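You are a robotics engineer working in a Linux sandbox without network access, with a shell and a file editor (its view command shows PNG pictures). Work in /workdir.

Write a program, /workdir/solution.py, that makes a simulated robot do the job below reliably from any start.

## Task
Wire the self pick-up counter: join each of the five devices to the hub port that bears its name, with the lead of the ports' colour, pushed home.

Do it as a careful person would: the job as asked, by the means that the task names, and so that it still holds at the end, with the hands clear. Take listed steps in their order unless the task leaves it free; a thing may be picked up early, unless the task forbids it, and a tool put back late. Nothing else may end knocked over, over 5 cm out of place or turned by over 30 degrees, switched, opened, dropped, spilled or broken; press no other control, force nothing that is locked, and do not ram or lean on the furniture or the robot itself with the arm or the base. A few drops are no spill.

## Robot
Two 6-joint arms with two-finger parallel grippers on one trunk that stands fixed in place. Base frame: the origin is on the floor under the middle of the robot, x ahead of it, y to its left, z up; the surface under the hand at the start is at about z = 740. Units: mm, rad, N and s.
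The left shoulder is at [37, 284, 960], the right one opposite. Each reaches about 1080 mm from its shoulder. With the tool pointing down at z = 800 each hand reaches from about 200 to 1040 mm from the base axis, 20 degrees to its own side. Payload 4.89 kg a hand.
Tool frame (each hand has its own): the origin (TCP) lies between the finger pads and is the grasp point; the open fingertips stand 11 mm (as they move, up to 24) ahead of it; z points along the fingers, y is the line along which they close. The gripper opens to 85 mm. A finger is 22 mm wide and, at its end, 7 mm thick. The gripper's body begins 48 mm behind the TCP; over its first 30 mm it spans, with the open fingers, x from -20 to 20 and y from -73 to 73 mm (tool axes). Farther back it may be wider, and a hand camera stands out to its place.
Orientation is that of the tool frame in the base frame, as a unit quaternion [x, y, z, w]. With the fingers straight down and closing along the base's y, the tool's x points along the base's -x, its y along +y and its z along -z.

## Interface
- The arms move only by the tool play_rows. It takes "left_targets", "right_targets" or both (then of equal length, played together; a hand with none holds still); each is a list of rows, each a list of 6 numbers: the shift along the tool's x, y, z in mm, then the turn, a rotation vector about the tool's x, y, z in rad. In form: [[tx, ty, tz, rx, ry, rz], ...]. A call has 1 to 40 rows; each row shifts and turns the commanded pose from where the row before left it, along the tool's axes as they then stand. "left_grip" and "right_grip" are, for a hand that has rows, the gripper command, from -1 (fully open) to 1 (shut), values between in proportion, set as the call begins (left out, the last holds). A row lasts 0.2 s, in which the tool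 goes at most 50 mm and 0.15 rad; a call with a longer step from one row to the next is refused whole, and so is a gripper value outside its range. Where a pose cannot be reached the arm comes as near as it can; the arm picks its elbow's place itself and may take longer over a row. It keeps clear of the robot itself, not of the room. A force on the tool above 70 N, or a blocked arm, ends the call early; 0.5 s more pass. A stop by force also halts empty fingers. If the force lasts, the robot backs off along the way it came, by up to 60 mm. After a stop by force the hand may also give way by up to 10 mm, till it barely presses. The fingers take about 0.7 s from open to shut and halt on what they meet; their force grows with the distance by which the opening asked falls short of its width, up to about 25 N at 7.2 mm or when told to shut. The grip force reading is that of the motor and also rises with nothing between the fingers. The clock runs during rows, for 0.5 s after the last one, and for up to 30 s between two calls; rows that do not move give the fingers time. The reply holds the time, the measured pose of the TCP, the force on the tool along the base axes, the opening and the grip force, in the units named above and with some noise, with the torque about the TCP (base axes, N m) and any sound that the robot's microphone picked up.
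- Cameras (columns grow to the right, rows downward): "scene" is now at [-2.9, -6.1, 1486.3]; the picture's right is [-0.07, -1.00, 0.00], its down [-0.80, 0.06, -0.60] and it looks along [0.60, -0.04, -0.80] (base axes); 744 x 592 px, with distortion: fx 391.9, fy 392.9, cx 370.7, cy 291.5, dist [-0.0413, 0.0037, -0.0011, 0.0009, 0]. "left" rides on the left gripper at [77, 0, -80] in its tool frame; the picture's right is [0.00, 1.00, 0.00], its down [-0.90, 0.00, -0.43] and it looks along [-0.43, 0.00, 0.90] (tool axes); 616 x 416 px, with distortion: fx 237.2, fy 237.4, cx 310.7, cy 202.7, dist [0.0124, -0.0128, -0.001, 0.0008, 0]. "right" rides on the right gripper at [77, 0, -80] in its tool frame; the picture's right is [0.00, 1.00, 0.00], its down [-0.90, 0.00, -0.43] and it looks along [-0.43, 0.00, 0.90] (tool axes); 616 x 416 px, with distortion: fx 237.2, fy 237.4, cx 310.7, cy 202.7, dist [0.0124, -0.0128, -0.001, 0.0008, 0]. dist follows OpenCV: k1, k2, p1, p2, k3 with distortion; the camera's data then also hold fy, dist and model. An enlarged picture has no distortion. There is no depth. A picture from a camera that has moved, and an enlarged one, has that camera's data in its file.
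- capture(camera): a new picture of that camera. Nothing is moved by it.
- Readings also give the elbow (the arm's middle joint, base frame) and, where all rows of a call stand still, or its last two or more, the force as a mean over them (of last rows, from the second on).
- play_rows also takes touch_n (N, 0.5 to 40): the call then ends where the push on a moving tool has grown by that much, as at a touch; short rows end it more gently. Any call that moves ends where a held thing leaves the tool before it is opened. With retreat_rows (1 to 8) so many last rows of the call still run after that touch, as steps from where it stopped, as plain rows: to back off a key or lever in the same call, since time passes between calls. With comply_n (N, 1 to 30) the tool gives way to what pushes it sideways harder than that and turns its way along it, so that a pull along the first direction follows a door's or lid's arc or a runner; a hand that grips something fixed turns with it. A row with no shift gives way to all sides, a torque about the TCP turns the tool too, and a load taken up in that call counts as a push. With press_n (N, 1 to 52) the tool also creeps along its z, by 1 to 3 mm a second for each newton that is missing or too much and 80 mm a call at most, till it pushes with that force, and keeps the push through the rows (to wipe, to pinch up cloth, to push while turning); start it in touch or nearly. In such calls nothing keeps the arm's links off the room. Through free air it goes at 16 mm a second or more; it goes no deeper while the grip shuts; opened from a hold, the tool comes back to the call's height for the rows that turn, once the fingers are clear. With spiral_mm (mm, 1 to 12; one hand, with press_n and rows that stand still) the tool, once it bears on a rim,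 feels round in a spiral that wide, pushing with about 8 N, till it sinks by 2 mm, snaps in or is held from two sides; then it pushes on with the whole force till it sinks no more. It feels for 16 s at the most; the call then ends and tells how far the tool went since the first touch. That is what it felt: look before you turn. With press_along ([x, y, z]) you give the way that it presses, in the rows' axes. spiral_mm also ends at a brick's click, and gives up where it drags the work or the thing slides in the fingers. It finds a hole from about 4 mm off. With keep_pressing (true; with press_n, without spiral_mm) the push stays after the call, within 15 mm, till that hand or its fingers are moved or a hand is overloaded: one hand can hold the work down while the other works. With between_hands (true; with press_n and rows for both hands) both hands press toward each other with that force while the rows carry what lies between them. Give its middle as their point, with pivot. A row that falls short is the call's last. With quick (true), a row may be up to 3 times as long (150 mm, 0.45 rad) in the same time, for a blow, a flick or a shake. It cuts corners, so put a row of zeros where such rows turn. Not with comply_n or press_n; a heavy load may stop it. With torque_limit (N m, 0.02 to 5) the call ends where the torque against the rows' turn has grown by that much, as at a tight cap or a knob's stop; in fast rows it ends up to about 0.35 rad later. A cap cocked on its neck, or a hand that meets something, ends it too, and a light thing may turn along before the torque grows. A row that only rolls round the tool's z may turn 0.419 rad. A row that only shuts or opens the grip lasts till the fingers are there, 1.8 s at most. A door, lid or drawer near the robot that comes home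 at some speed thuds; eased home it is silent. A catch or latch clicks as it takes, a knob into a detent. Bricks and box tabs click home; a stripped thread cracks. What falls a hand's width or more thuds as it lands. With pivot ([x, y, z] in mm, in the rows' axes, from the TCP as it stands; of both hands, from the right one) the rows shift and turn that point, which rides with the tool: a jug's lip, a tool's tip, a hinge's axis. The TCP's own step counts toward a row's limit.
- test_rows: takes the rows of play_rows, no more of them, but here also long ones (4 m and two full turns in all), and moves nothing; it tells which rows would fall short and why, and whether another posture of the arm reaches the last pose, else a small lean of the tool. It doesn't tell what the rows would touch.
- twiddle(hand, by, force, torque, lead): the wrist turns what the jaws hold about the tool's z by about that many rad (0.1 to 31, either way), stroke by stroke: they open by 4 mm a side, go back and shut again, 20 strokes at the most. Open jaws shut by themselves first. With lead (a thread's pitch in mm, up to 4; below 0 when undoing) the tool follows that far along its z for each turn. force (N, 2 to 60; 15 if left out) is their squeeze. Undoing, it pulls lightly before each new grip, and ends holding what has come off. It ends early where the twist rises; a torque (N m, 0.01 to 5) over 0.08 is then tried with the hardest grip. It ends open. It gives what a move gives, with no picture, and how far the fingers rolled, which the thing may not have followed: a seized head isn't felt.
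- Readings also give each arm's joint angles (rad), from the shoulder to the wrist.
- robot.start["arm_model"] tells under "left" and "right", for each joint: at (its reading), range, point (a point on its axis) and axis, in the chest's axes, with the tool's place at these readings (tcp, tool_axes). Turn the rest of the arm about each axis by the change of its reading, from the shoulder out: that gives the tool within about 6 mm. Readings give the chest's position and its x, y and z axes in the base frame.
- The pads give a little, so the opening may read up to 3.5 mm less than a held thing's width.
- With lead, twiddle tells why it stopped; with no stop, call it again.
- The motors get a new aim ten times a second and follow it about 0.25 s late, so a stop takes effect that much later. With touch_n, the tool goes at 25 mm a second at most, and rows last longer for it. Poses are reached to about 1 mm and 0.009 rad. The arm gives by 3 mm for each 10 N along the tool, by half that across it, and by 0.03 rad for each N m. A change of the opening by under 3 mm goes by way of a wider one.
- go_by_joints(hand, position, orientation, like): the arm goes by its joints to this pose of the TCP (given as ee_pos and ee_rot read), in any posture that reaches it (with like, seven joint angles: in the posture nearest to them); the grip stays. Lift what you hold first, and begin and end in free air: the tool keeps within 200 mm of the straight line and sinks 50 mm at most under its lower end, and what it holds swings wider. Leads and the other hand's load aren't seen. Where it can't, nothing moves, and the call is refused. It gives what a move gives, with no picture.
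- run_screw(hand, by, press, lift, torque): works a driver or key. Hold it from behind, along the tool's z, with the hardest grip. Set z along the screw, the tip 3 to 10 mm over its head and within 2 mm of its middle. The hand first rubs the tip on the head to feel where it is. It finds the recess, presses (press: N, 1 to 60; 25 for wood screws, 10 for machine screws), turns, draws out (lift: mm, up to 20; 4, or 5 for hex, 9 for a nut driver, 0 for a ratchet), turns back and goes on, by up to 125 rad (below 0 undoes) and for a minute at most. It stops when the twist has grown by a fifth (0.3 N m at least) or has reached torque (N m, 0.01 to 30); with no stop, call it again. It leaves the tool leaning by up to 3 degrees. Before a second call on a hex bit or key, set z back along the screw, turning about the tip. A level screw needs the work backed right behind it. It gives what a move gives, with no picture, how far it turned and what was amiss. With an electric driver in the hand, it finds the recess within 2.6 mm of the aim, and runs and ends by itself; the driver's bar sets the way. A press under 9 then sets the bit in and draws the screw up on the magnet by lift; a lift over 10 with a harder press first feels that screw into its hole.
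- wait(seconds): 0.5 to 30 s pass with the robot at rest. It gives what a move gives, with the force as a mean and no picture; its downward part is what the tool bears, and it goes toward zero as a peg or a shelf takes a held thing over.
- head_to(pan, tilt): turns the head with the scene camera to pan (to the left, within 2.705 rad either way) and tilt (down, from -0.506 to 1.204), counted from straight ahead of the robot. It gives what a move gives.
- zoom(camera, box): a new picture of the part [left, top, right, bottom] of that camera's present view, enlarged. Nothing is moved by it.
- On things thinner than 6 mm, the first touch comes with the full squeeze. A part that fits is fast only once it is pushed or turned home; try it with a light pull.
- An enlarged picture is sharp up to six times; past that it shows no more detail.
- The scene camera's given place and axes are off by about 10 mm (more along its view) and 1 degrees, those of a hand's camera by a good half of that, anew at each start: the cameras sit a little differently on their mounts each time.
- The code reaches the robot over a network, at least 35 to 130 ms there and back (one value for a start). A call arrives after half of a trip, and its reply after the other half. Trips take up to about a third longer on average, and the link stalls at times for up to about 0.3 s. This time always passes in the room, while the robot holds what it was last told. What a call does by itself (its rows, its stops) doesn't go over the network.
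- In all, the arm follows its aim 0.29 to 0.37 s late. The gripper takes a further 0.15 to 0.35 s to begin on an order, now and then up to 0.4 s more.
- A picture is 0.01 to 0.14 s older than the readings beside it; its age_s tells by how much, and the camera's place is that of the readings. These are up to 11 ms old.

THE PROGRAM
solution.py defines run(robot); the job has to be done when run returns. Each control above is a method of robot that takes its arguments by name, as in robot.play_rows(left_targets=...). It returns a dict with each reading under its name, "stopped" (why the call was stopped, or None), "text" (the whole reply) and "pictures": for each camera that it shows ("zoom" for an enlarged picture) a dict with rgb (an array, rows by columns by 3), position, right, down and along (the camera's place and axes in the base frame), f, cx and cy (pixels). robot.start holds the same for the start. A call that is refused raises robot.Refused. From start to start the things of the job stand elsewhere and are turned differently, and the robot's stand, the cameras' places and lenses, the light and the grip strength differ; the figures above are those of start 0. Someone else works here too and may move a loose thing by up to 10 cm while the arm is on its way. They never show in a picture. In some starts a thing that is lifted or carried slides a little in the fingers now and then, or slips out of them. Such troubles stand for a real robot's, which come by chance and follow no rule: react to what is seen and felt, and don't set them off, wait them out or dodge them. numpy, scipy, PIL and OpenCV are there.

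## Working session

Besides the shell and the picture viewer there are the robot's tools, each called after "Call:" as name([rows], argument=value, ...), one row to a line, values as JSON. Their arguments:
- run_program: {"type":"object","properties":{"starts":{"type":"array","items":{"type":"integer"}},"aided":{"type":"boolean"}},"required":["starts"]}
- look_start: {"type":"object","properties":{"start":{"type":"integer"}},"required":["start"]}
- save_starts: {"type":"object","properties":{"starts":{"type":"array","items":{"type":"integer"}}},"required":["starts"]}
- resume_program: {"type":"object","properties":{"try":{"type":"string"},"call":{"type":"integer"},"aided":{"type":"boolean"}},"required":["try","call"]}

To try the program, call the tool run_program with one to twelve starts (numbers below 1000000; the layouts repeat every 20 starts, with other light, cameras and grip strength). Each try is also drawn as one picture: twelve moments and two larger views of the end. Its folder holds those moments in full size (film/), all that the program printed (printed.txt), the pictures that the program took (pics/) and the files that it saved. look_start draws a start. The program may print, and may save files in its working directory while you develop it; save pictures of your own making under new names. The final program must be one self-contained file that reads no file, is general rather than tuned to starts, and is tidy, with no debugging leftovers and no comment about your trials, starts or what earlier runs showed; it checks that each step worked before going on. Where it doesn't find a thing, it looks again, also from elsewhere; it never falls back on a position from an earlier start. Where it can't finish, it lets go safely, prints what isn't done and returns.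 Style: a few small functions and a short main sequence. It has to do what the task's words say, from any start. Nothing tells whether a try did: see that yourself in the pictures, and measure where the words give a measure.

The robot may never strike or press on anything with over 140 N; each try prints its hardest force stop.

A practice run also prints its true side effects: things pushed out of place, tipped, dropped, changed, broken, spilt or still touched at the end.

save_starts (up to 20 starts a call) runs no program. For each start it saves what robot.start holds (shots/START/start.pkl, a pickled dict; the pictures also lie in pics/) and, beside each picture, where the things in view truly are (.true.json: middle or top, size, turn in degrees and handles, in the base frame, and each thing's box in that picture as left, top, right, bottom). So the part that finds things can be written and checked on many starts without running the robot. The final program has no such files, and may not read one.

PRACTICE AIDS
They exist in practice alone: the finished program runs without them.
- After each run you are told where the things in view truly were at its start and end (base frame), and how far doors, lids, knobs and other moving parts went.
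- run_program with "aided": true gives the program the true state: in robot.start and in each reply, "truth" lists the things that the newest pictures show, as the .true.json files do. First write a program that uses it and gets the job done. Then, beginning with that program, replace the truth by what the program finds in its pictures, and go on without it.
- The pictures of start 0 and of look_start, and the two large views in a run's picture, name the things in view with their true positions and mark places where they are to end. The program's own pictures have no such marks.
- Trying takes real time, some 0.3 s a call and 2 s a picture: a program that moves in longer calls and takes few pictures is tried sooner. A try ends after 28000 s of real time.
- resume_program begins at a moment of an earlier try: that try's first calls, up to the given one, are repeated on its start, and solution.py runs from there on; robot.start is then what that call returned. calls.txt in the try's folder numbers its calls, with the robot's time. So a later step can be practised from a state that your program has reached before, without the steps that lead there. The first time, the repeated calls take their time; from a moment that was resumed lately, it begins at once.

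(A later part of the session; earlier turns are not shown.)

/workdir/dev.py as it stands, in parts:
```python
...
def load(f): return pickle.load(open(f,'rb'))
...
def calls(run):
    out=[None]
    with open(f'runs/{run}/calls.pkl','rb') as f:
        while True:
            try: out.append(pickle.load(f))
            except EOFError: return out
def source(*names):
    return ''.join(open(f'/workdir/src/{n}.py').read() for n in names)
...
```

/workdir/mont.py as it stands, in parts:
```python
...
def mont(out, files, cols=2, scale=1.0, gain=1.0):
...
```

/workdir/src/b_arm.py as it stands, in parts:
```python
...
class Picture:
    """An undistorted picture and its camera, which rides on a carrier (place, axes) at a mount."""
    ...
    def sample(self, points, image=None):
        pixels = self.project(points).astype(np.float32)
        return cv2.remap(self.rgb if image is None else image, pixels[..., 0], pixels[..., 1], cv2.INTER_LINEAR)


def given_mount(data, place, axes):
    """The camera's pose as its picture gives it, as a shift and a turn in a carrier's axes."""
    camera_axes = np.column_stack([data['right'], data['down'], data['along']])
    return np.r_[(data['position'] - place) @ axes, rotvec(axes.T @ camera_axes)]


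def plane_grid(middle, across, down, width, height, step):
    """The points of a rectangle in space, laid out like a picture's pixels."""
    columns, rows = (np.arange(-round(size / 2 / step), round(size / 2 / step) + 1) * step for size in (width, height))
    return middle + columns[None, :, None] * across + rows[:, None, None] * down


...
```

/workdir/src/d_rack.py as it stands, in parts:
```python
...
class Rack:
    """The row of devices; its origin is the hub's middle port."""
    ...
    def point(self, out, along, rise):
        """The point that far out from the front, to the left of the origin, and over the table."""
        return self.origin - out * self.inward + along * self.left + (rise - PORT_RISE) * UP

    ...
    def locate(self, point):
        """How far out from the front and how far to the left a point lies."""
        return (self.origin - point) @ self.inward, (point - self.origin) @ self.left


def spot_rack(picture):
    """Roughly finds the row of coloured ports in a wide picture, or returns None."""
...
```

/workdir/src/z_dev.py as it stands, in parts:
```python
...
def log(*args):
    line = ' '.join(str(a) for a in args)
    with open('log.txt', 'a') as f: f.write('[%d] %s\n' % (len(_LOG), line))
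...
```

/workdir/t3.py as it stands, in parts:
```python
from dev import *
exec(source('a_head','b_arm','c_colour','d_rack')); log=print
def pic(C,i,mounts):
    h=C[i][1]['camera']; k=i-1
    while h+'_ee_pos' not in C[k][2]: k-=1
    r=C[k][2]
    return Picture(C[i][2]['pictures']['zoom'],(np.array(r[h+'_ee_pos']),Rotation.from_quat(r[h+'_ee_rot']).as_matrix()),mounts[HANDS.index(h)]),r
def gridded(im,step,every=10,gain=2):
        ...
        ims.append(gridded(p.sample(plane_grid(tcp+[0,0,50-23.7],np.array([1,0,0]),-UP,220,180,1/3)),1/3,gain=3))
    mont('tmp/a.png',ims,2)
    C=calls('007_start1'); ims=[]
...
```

```bash
cd /workdir && ls runs/007_start1 runs/007_start1/pics | head -30; cat runs/007_start1/log.txt | head -40; cat mont.py; python -c "
from dev import *
C=calls('007_start1')
for i in range(1,45): print(i,C[i][0],{k:(v if not isinstance(v,list) or len(v)<5 and k=='box' else len(v)) for k,v in C[i][1].items()})
print(C[28][2]['truth'][:12])
"
```

```text
runs/007_start1:
calib.pkl
calls.pkl
calls.txt
film
film.png
log.txt
pics
printed.txt
solution.py

runs/007_start1/pics:
000_left.json
000_left.png
000_right.json
000_right.png
000_scene.json
000_scene.png
003_zoom.json
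003_zoom.png
006_zoom.json
006_zoom.png
008_zoom.json
008_zoom.png
011_zoom.json
011_zoom.png
013_zoom.json
013_zoom.png
016_zoom.json
016_zoom.png
[3] rough [534.   74.  775.2   0. ]
[25] rack [526.4416  74.0541 775.4638   0.0002] [array([-1.8946, -1.8711,  4.329 , -0.0088,  0.0007,  0.0068]), array([ 7.5158,  0.5849,  7.0424,  0.0099, -0.0017, -0.0082])] good 17 35 [0.26 0.7  1.8 ]
[29] PLUG yellow 3 right [467.0, -107.0, 746.0] 179.0 90 [15.0, 13.0, 51.0] [740.0, 753.0]
[36]   grasp [ 467.2 -103.8  767.9] 14.7 [-0.5 -0.2  3. ]
[40]   stand [-0.2 -1.3  0.4] 15.3 [ 0.4 -0.3 -0.5]
[41]   near [-16.6   0.2   0.8]
[42]   push [-0.   0.6  0.2] [-2.1  1.4 -0.3] True ['heard: snap']
[50] PLUG yellow 1 left [407.0, 484.0, 652.0] 61.0 14 [15.0, 13.0, 51.0] [625.0, 679.0]
[57]   grasp [409.8 483.5 765.9] 0.0 [-1.2  0.2  0.8]
[61]   stand [ 0.2 -0.6 -0.1] 0.0 [0.5 0.4 0. ]
[62]   near [-15.7   0.7  -1. ]
[63]   push [ 3.7 -0.1 -1.1] [-11.3  -1.2   3.7] False []
[75] PLUG purple 7 right [457.0, -302.0, 745.0] -177.0 90 [17.0, 10.0, 47.0] [740.0, 750.0]
[82]   grasp [ 456.7 -300.1  766.1] 17.2 [-0.4  0.2 -0.1]
[86]   stand [ 0.7 -0.4  0.6] 17.2 [ 0.2 -0.1 -1. ]
[87]   near [-12.9   0.5   0.5]
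[88]   push [0.6 1.1 0.3] [-1.6  0.3 -1.4] True ['heard: snap']
[96] PLUG purple 5 left [437.0, 225.0, 745.0] -20.0 90 [17.0, 10.0, 47.0] [740.0, 750.0]
[103]   grasp [436.6 223.2 767.9] 16.6 [0.8 0.6 3.1]
[107]   stand [-0.1  0.5 -1.5] 17.4 [0.1 0.2 0.4]
[108]   near [-11.7   0.1  -0.5]
[109]   push [-4.2  0.8 -0.6] [-2.7  1.1 -1. ] True ['heard: snap']
[111]        play_rows ['heard: pop']
[121] PLUG purple 5 left [439.0, 230.0, 746.0] -22.0 85 [17.0, 10.0, 47.0] [739.0, 753.0]
[128]   grasp [439.2 229.  767.6] 17.2 [-2.1 -1.   2.8]
[132]   stand [-0.4 -0.   0.1] 17.2 [ 0.   0.9 -0.4]
[133]   near [-11.5  -0.4  -0.1]
[134]   push [-0.8  0.7 -0. ] [-1.6  0.7  0.1] True ['heard: snap']
[142] PLUG yellow 1 left [413.0, 475.0, 732.0] -5.0 68 [15.0, 13.0, 51.0] [715.0, 748.0]
[149]   grasp [412.4 472.2 764.8] 15.2 [-0.4 -0.5 -0.5]
[153]   stand [-0.6  1.3  0.4] 14.4 [0.2 0.  0.4]
[154]   near [-15.9   0.6  -0.2]
[155]        STOP stopped in row 14 (left hand): the held thing left the tool; the commanded pose is now the measured one
[155]   push [-2.7  0.4 -0.5] [ 0.6  0.  -0.3] True []
[167] PLUG green 6 left [331.0, 329.0, 745.0] 1.0 90 [11.0, 11.0, 52.0] [740.0, 751.0]
[174]   grasp [331.6 325.3 767.6] 10.9 [ 0.1 -0.4 -0.3]
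[178]   stand [ 0.3 -0.2  0.2] 10.9 [-0.2 -0.7 -0.5]
[179]   near [-17.4  -0.1   0.9]
[180]   push [-0.5  0.7  0.3] [-1.4  3.5 -0.5] True ['heard: snap']
[188] PLUG green 9 right [400.0, -276.0, 745.0] -137.0 90 [11.0, 11.0, 52.0] [740.0, 751.0]
import sys, cv2, numpy as np, os
def mont(out, files, cols=2, scale=1.0, gain=1.0):
    ims=[]
    for f in files:
        im=cv2.imread(f) if isinstance(f,str) else f
        if scale!=1: im=cv2.resize(im,None,fx=scale,fy=scale,interpolation=cv2.INTER_AREA if scale<1 else cv2.INTER_CUBIC)
        im=np.clip(im*gain,0,255).astype(np.uint8)
        if isinstance(f,str): cv2.putText(im,os.path.basename(f)[:-4],(4,16),0,0.5,(0,255,255),1)
        ims.append(im)
    h=max(i.shape[0] for i in ims); w=max(i.shape[1] for i in ims)
    rows=(len(ims)+cols-1)//cols
    M=np.zeros((rows*h,cols*w,3),np.uint8)
    for k,i in enumerate(ims): M[k//cols*h:k//cols*h+i.shape[0],k%cols*w:k%cols*w+i.shape[1]]=i
    cv2.imwrite(out,M)
if __name__=='__main__':
    mont(sys.argv[1],sys.argv[5:],int(sys.argv[2]),float(sys.argv[3]),float(sys.argv[4]))
1 play_rows {'left_targets': 4}
2 play_rows {'right_targets': 8}
3 zoom {'camera': 'scene', 'box': [150, 110, 594, 463]}
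4 play_rows {'left_targets': 11}
5 zoom {'camera': 'left', 'box': [126, 10, 496, 260]}
6 play_rows {'left_targets': 9}
7 zoom {'camera': 'left', 'box': [126, 10, 496, 260]}
8 play_rows {'left_targets': 14}
9 zoom {'camera': 'left', 'box': [126, 10, 496, 260]}
10 play_rows {'left_targets': 9}
11 zoom {'camera': 'left', 'box': [126, 10, 496, 260]}
12 play_rows {'left_targets': 9}
13 zoom {'camera': 'left', 'box': [126, 10, 496, 260]}
14 play_rows {'left_targets': 10}
15 play_rows {'right_targets': 13}
16 zoom {'camera': 'right', 'box': [126, 10, 496, 260]}
17 play_rows {'right_targets': 9}
18 zoom {'camera': 'right', 'box': [126, 10, 496, 260]}
19 play_rows {'right_targets': 14}
20 zoom {'camera': 'right', 'box': [126, 10, 496, 260]}
21 play_rows {'right_targets': 9}
22 zoom {'camera': 'right', 'box': [126, 10, 496, 260]}
23 play_rows {'right_targets': 9}
24 zoom {'camera': 'right', 'box': [126, 10, 496, 260]}
25 play_rows {'right_targets': 9}
26 play_rows {'left_targets': 6}
27 zoom {'camera': 'left', 'box': [126, 10, 496, 260]}
28 play_rows {'right_targets': 6}
29 zoom {'camera': 'right', 'box': [126, 10, 496, 260]}
30 play_rows {'left_targets': 6}
31 play_rows {'right_targets': 16, 'right_grip': -1.0}
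32 zoom {'camera': 'right', 'box': [208, 110, 413, 248]}
33 play_rows {'right_targets': 2, 'right_grip': 0.4117647058823529}
34 play_rows {'right_targets': 4}
35 zoom {'camera': 'right', 'box': [234, 195, 388, 299]}
36 play_rows {'right_targets': 1, 'right_grip': 1.0}
37 play_rows {'right_targets': 5}
38 play_rows {'right_targets': 14}
39 play_rows {'right_targets': 4}
40 zoom {'camera': 'right', 'box': [234, 205, 388, 309]}
41 play_rows {'right_targets': 3}
42 play_rows {'right_targets': 21, 'touch_n': 20}
43 zoom {'camera': 'right', 'box': [234, 205, 388, 309]}
44 play_rows {'right_targets': 1, 'right_grip': 0.43529411764705883}
[{'name': 'red lead', 'centre': [489.0, 75.0, 743.0], 'corners': [[481.0, 305.0, 746.0], [501.0, -155.0, 746.0], [501.0, -155.0, 746.0], [481.0, 305.0, 746.0]], 'top_z': 746.0}, {'name': 'red plug', 'centre': [480.0, 327.0, 746.0], 'size': [12.0, 12.0, 48.0], 'yaw': 1.0, 'tilt': 90, 'foot_top_z': [740.0, 752.0]}, {'name': 'red plug', 'centre': [501.0, -177.0, 746.0], 'size': [12.0, 12.0, 48.0], 'yaw': 178.0, 'tilt': 90, 'foot_top_z': [740.0, 752.0]}, {'name': 'purple lead', 'centre': [443.0, -72.0, 742.0], 'corners': [[432.0, 138.0, 745.0], [456.0, -281.0, 745.0], [456.0, -281.0, 745.0], [432.0, 138.0, 745.0]], 'top_z': 745.0}, {'name': 'purple plug', 'centre': [431.0, 160.0, 745.0], 'size': [17.0, 10.0, 47.0], 'yaw': 4.0, 'tilt': 90, 'foot_top_z': [740.0, 750.0]}, {'name': 'purple plug', 'centre': [457.0, -303.0, 745.0], 'size': [17.0, 10.0, 47.0], 'yaw': -177.0, 'tilt': 90, 'foot_top_z': [740.0, 750.0]}, {'name': 'yellow lead', 'centre': [451.0, 135.0, 743.0], 'corners': [[422.0, 353.0, 746.0], [467.0, -84.0, 746.0], [467.0, -84.0, 746.0], [422.0, 353.0, 746.0]], 'top_z': 747.0}, {'name': 'yellow plug', 'centre': [419.0, 376.0, 746.0], 'size':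 [15.0, 13.0, 51.0], 'yaw': 7.0, 'tilt': 90, 'foot_top_z': [740.0, 753.0]}, {'name': 'yellow plug', 'centre': [467.0, -107.0, 746.0], 'size': [15.0, 13.0, 51.0], 'yaw': 179.0, 'tilt': 90, 'foot_top_z': [740.0, 753.0]}, {'name': 'green lead', 'centre': [352.0, 66.0, 742.0], 'corners': [[333.0, 305.0, 745.0], [369.0, -174.0, 745.0], [369.0, -174.0, 745.0], [333.0, 305.0, 745.0]], 'top_z': 745.0}, {'name': 'green plug', 'centre': [331.0, 329.0, 745.0], 'size': [11.0, 11.0, 52.0], 'yaw': 4.0, 'tilt': 90, 'foot_top_z': [740.0, 751.0]}, {'name': 'green plug', 'centre': [371.0, -197.0, 745.0], 'size': [11.0, 11.0, 52.0], 'yaw': -176.0, 'tilt': 90, 'foot_top_z': [740.0, 751.0]}]
```

View /workdir/start0/pics/000_scene.png

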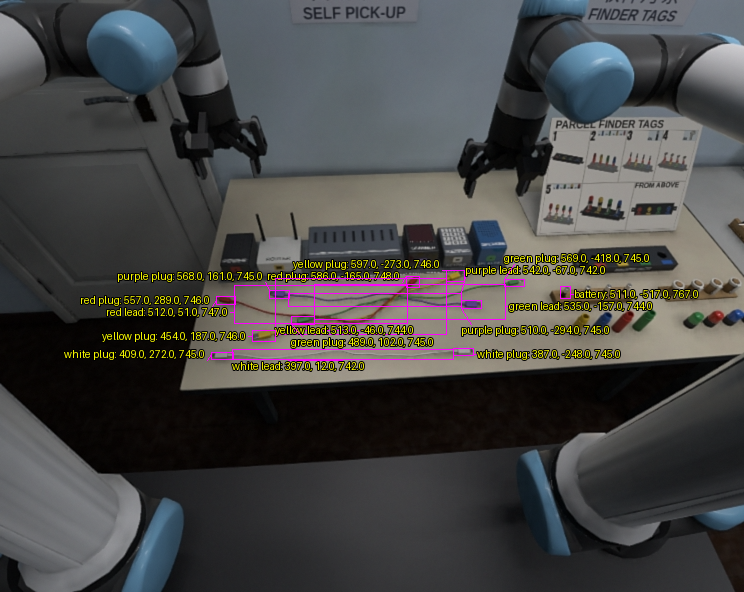

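```bash
cd /workdir && cat > t4.py <<'E'
from dev import *
exec(source('a_head','b_arm','c_colour','d_rack')); log=print
O=(np.zeros(3),np.eye(3))
ims=[]
for n in range(20):
    st=load(f'shots/{n}/start.pkl'); d=st['pictures']['scene']
    T=json.load(open(f'shots/{n}/pics/000_scene.true.json'))
    T=T if isinstance(T,list) else T.get('things',T)
    K=np.array([[d['f'],0,d['cx']],[0,d.get('fy',d['f']),d['cy']],[0,0,1]])
    K2=np.array([[d['f'],0,d['cx']],[0,d['f'],d['cy']],[0,0,1]])
    d2=dict(d); d2['rgb']=cv2.undistort(np.ascontiguousarray(d['rgb']),K,np.array(d['dist']),None,K2)
    p=Picture(d2,O,given_mount(d2,*O)); rack=spot_rack(p)
    s=f'{n:2d} x{rack.origin[0]:.0f} y{rack.origin[1]:.0f}: '
    for t in T:
        if t['name'].endswith(' plug'):
            o,a=rack.locate(np.array(t['centre'])); s+=f"{t['name'][0]}({o:.0f},{a:.0f},{t['yaw']:.0f}{'' if t['tilt']==90 and t['centre'][2]<747 else '*%d/%d'%(t['tilt'],t['centre'][2])}) "
    print(s)
    im=p.sample(plane_grid(rack.point(130,-30,5),-rack.left,-rack.inward,960,360,2))
    im=np.clip(im*150/np.median(im[60:150,100:400]),0,255).astype(np.uint8)[...,::-1].copy(); cv2.putText(im,str(n),(4,20),0,.7,(0,255,255),2)
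    ims.append(im)
mont('tmp/a.png',ims,3)
E
python t4.py
```

```text
 0 x616 y-6: r(67,294,-16) r(26,-159,-138*84/748) p(52,166,-9) p(98,-290,173) y(167,189,11) y(12,-267,-160) g(130,105,12) g(36,-413,-171) w(214,273,-2) w(222,-247,178) 
 1 x536 y76: r(56,251,1) r(35,-253,178) p(105,84,4) p(79,-379,-177) y(117,300,7) y(69,-183,179) g(205,253,4) g(165,-273,-176) w(259,159,-1) w(265,-361,179) 
 2 x543 y-39: r(139,296,2) r(108,-206,-178) p(61,39,-3) p(73,-424,177) y(198,244,1) y(174,-241,-179) g(221,98,3) g(182,-428,-177) w(270,325,-2) w(274,-196,178) 
 3 x544 y-84: r(56,230,-1) r(64,-274,179) p(122,152,-1) p(125,-309,179) y(199,245,11) y(107,-232,-173*88/747) g(216,136,2) g(193,-391,-178) w(261,340,2) w(245,-180,-178) 
 4 x540 y-22: r(102,247,0) r(86,-236,-158) p(138,89,-11*88/745) p(103,-360,177) y(114,316,-6) y(163,-168,174) g(143,178,-8) g(221,-344,172) w(243,308,0) w(244,-213,180) 
 5 x677 y-26: r(80,223,5) r(111,-261,-162) p(103,101,0) p(86,-360,-179) y(163,298,-1) y(162,-189,179) g(218,271,-6) g(260,-255,174) w(126,240,-4) w(144,-281,176) 
 6 x670 y-18: r(102,311,3) r(73,-187,172) p(35,120,-1) p(32,-343,179) y(161,217,17) y(82,-261,-178) g(199,176,-7) g(245,-350,173) w(228,282,-3) w(244,-239,177) 
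 7 x462 y128: r(64,297,1) r(52,-206,-179) p(87,95,2) p(68,-367,-178) y(121,277,-4) y(156,-208,176) g(58,89,-23*88/746) g(131,-426,-180) w(217,-227,-178) 
 8 x596 y-38: r(65,275,-7) r(124,-220,178) p(127,220,5) p(66,-234,-179) y(193,225,-1) y(210,-260,168*89/747) g(228,110,8) g(153,-413,-172) w(270,265,-1) w(276,-256,179) 
 9 x628 y20: r(104,279,7) r(40,-220,-173) p(109,89,-6) p(158,-372,174) y(196,319,6) y(147,-165,-174) g(194,179,10) g(239,-334,-179) w(250,246,6) w(176,-268,-172) 
10 x446 y-28: r(50,299,1) r(41,-205,-179) p(76,126,-5) p(119,-335,175) y(17,175,-3) y(38,-311,178) g(179,255,-1) g(187,-273,179) w(188,330,-1) w(200,-190,179) 
11 x528 y-16: r(114,318,7) r(37,-179,-173) p(124,112,3) p(85,-349,-177) y(206,230,-11) y(146,-245,177) g(132,200,-10) g(206,-321,171) w(261,272,2) w(232,-247,-178) 
12 x552 y72: r(79,293,2) r(61,-210,-178) p(91,202,0) p(92,-261,180) y(124,309,-3) y(153,-178,177) g(184,185,-18*88/746) g(187,-334,179) w(182,293,-2) w(195,-219,-168*89/747) 
13 x661 y26: r(127,268,3) r(94,-235,179*89/746) p(136,70,8) p(62,-386,-172) y(171,186,1) y(193,-299,176) g(179,95,10*88/746) g(112,-429,-174) w(253,277,-1) w(245,-243,179) 
14 x570 y136: r(33,258,-5) r(74,-244,175) p(119,116,5*92/747) p(71,-345,-174) y(94,319,-9) y(167,-162,177) g(173,189,-3) g(209,-334,178) w(249,223,10) w(151,-286,-167) 
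15 x531 y128: r(101,270,5) r(47,-231,-175) p(139,66,6) p(79,-393,-174) y(209,270,5) y(153,-214,-175) g(119,203,5) g(62,-322,-175) w(257,249,-1) w(256,-272,179) 
16 x474 y10: r(125,349,6) r(75,-152,-174) p(39,132,-4) p(75,-329,176) y(130,200,-5) y(165,-271,154) g(111,133,-10) g(223,-381,165) w(226,302,-2) w(245,-218,178) 
17 x574 y-18: r(94,250,11) r(58,-253,-176) p(137,109,-2) p(157,-354,178) y(141,249,6) y(93,-236,-173*89/747) g(105,96,3) g(96,-428,179) w(236,246,1) w(227,-274,-179) 
18 x680 y84: r(60,285,-6) r(83,-214,179*88/746) p(42,149,-2) p(124,-299,170) y(173,304,0) y(161,-183,180) g(186,101,1) g(162,-426,-179) w(270,250,2) w(240,-269,-178) 
19 x526 y66: r(122,339,8) r(50,-160,-172) p(130,140,-5) p(163,-321,175) y(125,230,11) y(74,-255,-173) g(215,116,4) g(175,-411,-173) w(248,334,-1) w(252,-186,179) 
```

View /workdir/tmp/a.png

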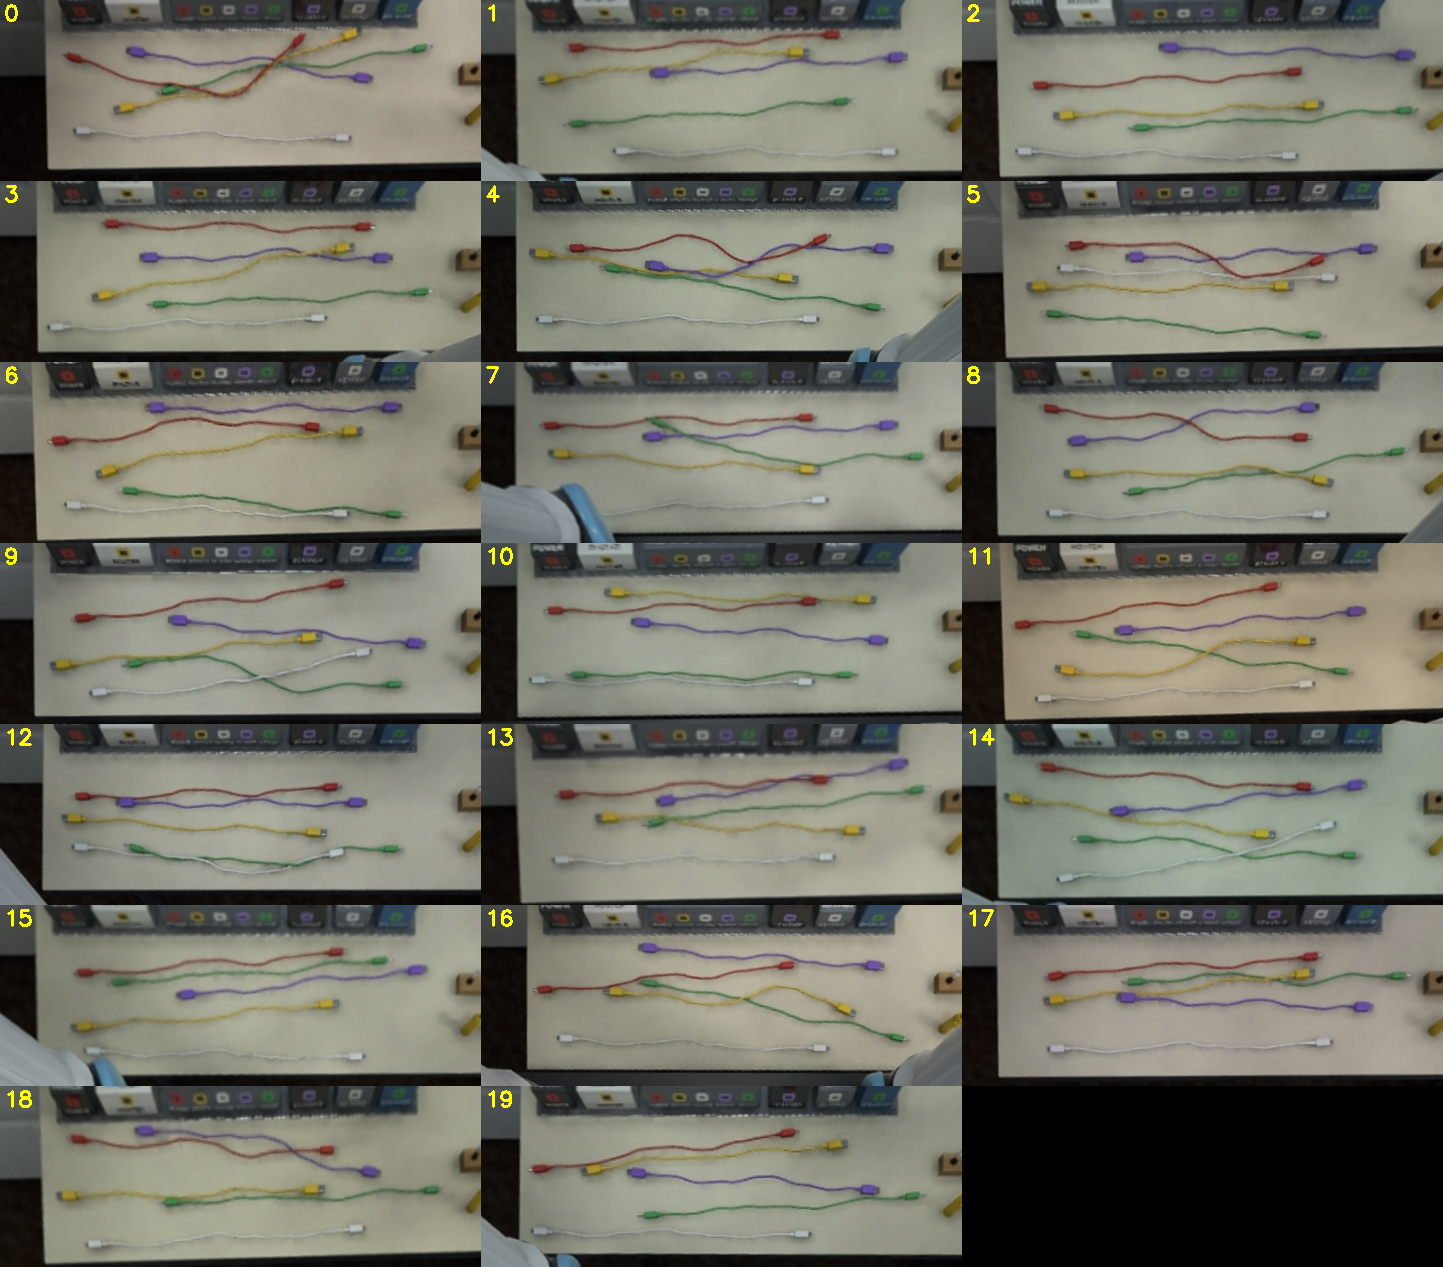

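```bash
cd /workdir && grep -h PLUG runs/007_start*/log.txt | awk '{print $3,$9,$10,$14,$15}' | tr '\n' ';'; cat > t5.py <<'E'
from t3 import *
ims=[];ims2=[]
for run in ('007_start1','007_start4','007_start11'):
    C=calls(run); pose,mounts=load(f'runs/{run}/calib.pkl'); rack=Rack(pose)
    Z=[i for i in range(26,len(C)) if C[i][0]=='zoom' and C[i][1]['box']==[208,110,413,248]]
    for i in Z[::2][:5]:
        p,r=pic(C,i,mounts); ims.append(p.rgb[::-1,::-1,::-1][60:360,150:470].astype(np.uint8))
    Z=[i for i in range(26,len(C)) if C[i][0]=='zoom' and C[i][1]['box']==[126,10,496,260]]
    for i in Z[14:16]:
        p,r=pic(C,i,mounts); ims2.append(p.rgb[::-1,::-1,::-1].astype(np.uint8))
print(p.rgb.shape,p.f)
mont('tmp/a.png',ims,5); mont('tmp/b.png',ims2,2)
E
python t5.py
```

```text
yellow 179.0 90 [740.0, 753.0];yellow 61.0 14 [625.0, 679.0];purple -177.0 90 [740.0, 750.0];purple -20.0 90 [740.0, 750.0];purple -22.0 85 [739.0, 753.0];yellow -5.0 68 [715.0, 748.0];green 1.0 90 [740.0, 751.0];green -137.0 90 [740.0, 751.0];white -1.0 90 [740.0, 750.0];white -174.0 90 [740.0, 750.0];purple -177.0 90 [740.0, 750.0];purple -5.0 90 [740.0, 750.0];green -8.0 90 [740.0, 751.0];green -169.0 90 [740.0, 751.0];red 7.0 90 [740.0, 752.0];yellow -173.0 90 [740.0, 753.0];yellow -22.0 90 [740.0, 753.0];white 2.0 90 [740.0, 750.0];white -175.0 90 [740.0, 750.0];white 11.0 90 [740.0, 750.0];red -158.0 90 [740.0, 752.0];red -152.0 99 [740.0, 761.0];red -20.0 90 [740.0, 757.0];purple 171.0 90 [740.0, 750.0];purple 0.0 90 [740.0, 750.0];yellow -7.0 90 [740.0, 753.0];yellow 169.0 90 [740.0, 753.0];green -15.0 90 [740.0, 751.0];green -18.0 90 [740.0, 751.0];white 0.0 90 [740.0, 750.0];green 176.0 90 [740.0, 751.0];white -179.0 90 [740.0, 750.0];white 8.0 90 [740.0, 750.0];(417, 616, 3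) 393.6
```

View /workdir/tmp/a.png

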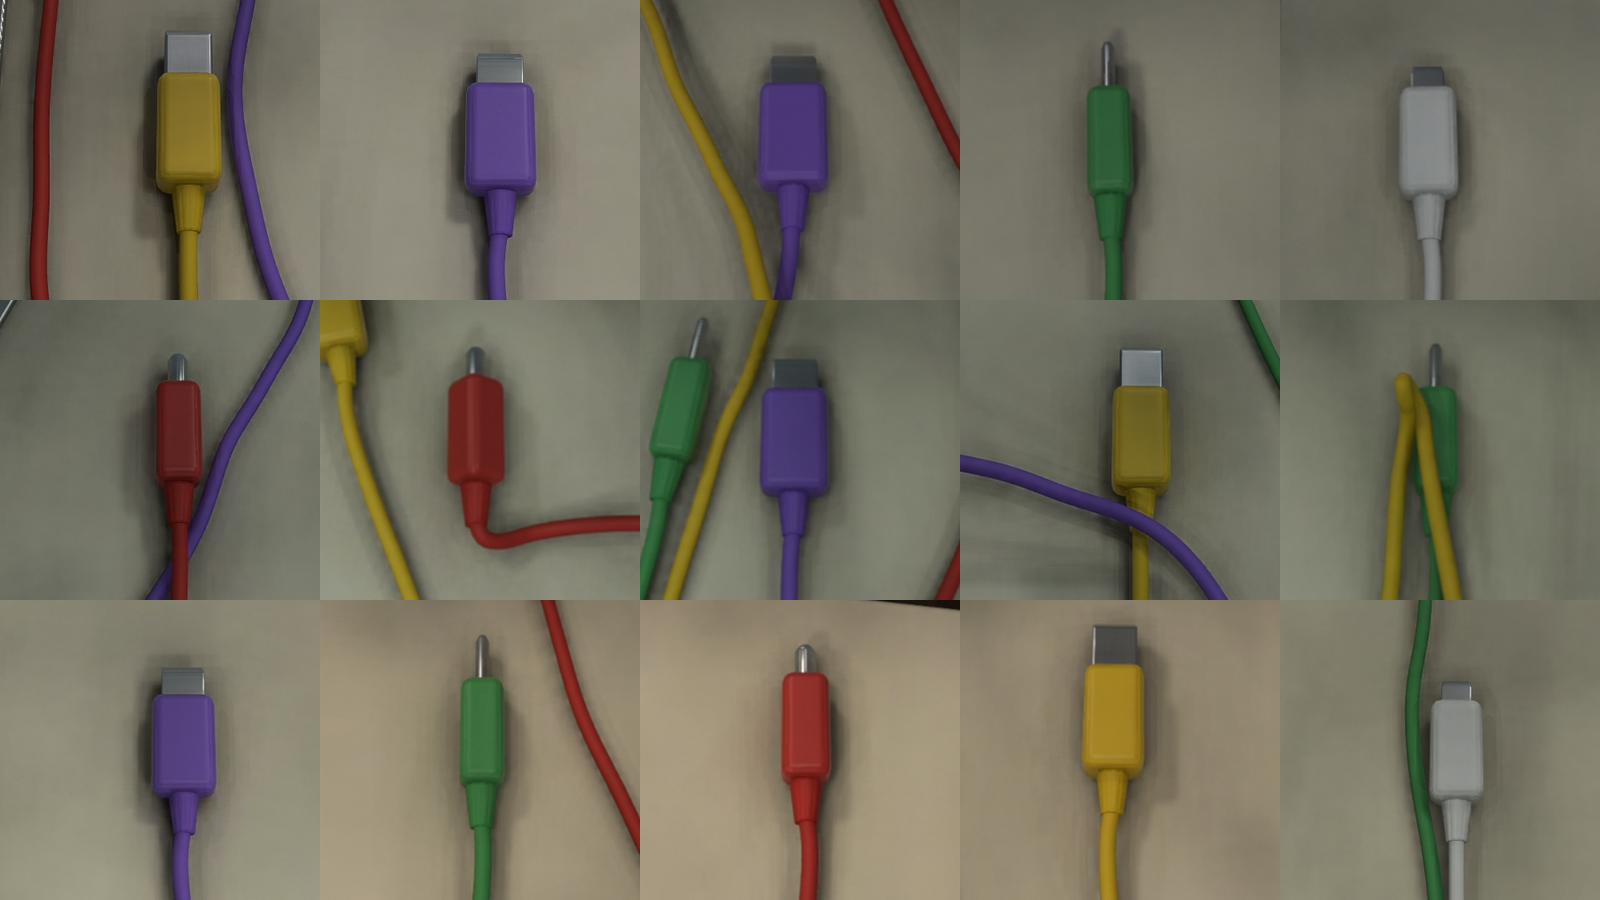

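View /workdir/tmp/b.png

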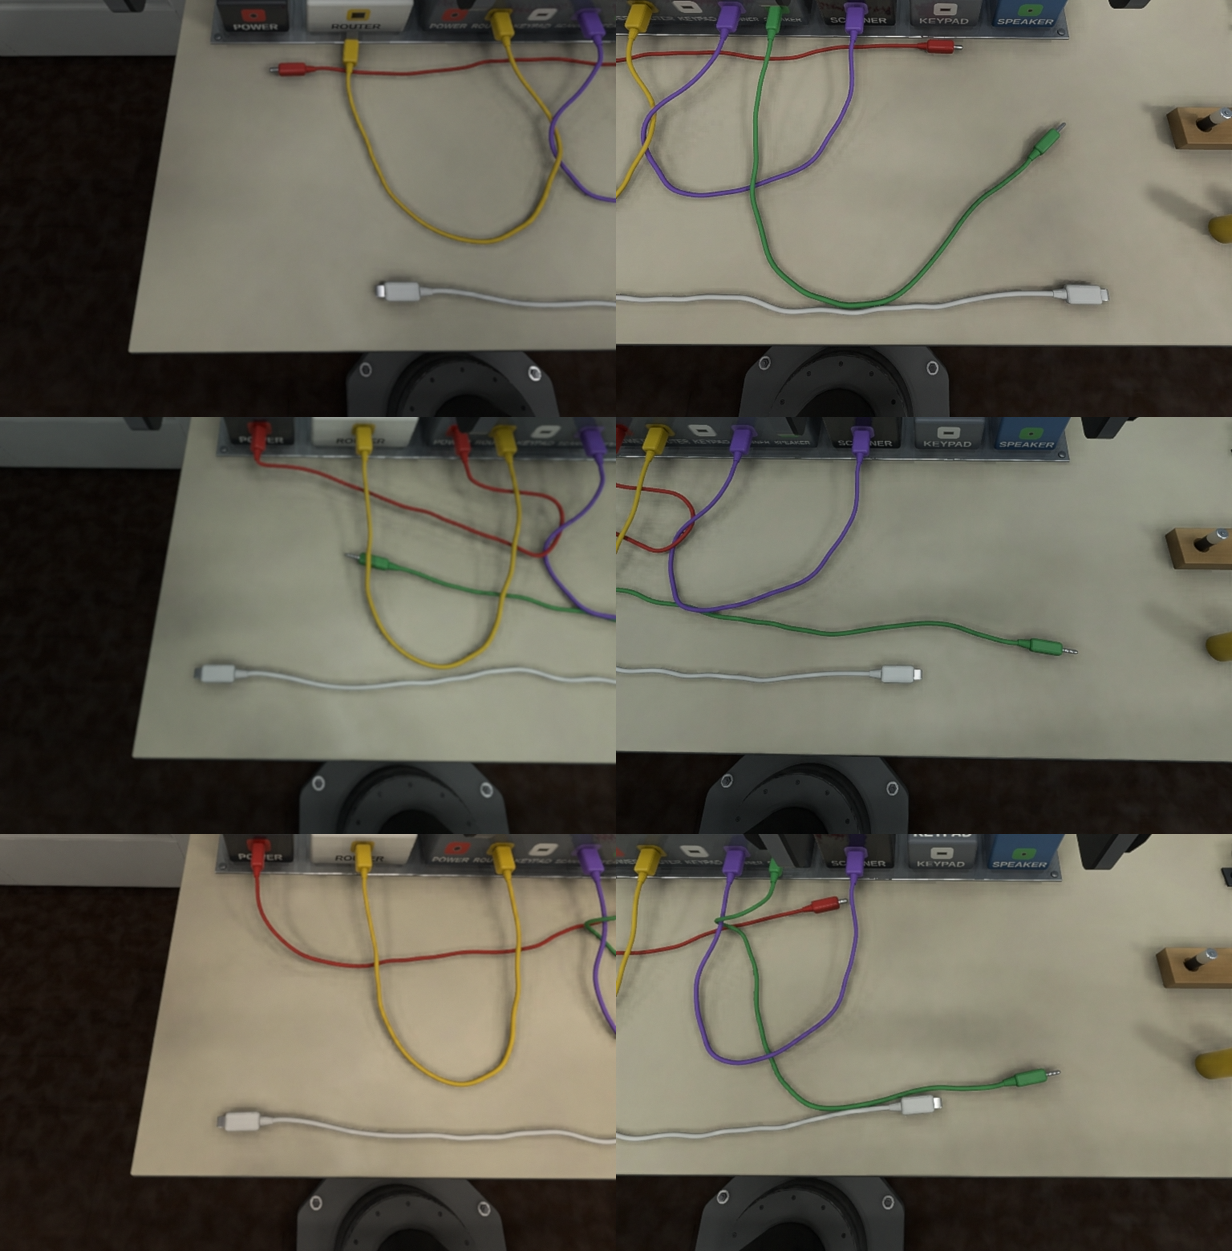

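```bash
cd /workdir && cat > t6.py <<'E'
from t3 import *
import os
seen=0
for run in sorted(os.listdir('runs')):
    if not os.path.exists(f'runs/{run}/calls.pkl'): continue
    C=calls(run)
    for i in range(1,len(C)):
        t=C[i][2].get('text','')
        if ('out of reach' in t or 'fall short' in t) and seen<4 and (C[i][0]=='play_rows' or seen<1):
            seen+=1; print(run,i,C[i][0],[l for l in t.split('\n') if 'reach' in l or 'short' in l])
C=calls('007_start1'); print(C[109][2]['text']); print(list(C[109][2])); print(C[111][2]['text'][:300]); print(C[110][2]['text'][:300])
ims=[]
for run in ('007_start1','007_start4','007_start11'):
    C=calls(run); pose,mounts=load(f'runs/{run}/calib.pkl'); rack=Rack(pose)
    for i,s in ((27,200),(29,-200)):
        p,r=pic(C,i,mounts)
        rgb=p.sample(plane_grid(rack.point(150,s,5),-rack.left,-rack.inward,460,300,1))
        bg=cv2.medianBlur(rgb.astype(np.uint8),61).astype(np.float32)
        q=np.log((rgb+4)/(bg+4))
        ims.append(np.vstack([np.clip(128+400*a,0,255).astype(np.uint8) for a in (q[...,2]-q[...,0],q[...,2])])[...,None].repeat(3,2))
mont('tmp/a.png',ims[::2]+ims[1::2],3,.8)
E
python t6.py
```

```text
007_start1 234 play_rows ["right hand out of reach, approached as far as the arm can: row 1 (row 1: the arm would meet the robot's body; short by 21.0 mm and 0.0 rad)"]
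007_start1 235 play_rows ["right hand out of reach, approached as far as the arm can: row 1 (row 1: the arm would meet the robot's body; short by 8.0 mm and 0.0 rad)"]
007_start1 248 play_rows ["right hand out of reach, approached as far as the arm can: row 1 (row 1: the arm would meet the robot's body; short by 6.0 mm and 0.0 rad)"]
007_start11 96 play_rows ["right hand out of reach, approached as far as the arm can: row 2 (row 2: the arm would meet the robot's body; short by 12.0 mm and 0.0 rad)"]
clock: 188.8
left_ee_pos: [505.9, 30.9, 797.5]
left_ee_rot: [0.001, 1.0, 0.003, -0.008]
left_force: [-2.7, 1.1, -1.0]
left_wrist_torque: [0.06, 0.03, -0.03]
left_opening: 17.4
left_grip_force: 26.6
left_joint angles: [0.487, 0.525, 0.0, 1.866, 2.374, 1.567, 0.487]
left_elbow: [245.4, 314.0, 1327.4]
right_ee_pos: [357.6, -394.2, 1021.1]
right_ee_rot: [-0.001, 1.0, 0.002, 0.0]
right_force: [-0.6, -0.9, -0.1]
right_wrist_torque: [0.0, -0.03, -0.02]
right_opening: 85.0
right_grip_force: 0.2
right_joint angles: [-0.38, -0.546, 0.0, 2.271, 1.724, 1.567, -0.382]
right_elbow: [-141.1, -330.5, 1323.8]
left joints allow a turn about the tool's z of: [3.491, -2.443]
chest position: [0.2, -0.2, 960.0]
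chest axes: [[1.0, 0.0, 0.0], [0.0, 1.0, 0.0], [0.0, 0.0, 1.0]]
head pan, tilt: [0.145, 1.033]
heard: snap
stopped in row 14 (left hand): the force on the tool changed by as much as was asked; the commanded pose now lies on the row's line, as far along as the tool got
['stopped', 'text', 'clock', 'left_ee_pos', 'left_ee_rot', 'left_force', 'left_wrist_torque', 'left_opening', 'left_grip_force', 'left_joint angles', 'left_elbow', 'right_ee_pos', 'right_ee_rot', 'right_force', 'right_wrist_torque', 'right_opening', 'right_grip_force', 'right_joint angles', 'right_elbow', "left joints allow a turn about the tool's z of", 'chest position', 'chest axes', 'head pan, tilt', 'heard', 'stopped in row 14 (left hand)', 'truth', 'pictures']
clock: 190.4
left_ee_pos: [490.0, 29.9, 798.6]
left_ee_rot: [0.001, 1.0, -0.001, -0.001]
left_force: [0.6, 0.3, -1.0]
left_wrist_torque: [0.0, -0.01, 0.03]
left_opening: 17.4
left_grip_force: 26.9
left_joint angles: [0.503, 0.499, 0.0, 1.913, 2.412, 1.569, 0.501]
left_elbow: [235.1, 317.0, 1333.6]
r
4.00 times; it has an f, cx and cy of its own
```

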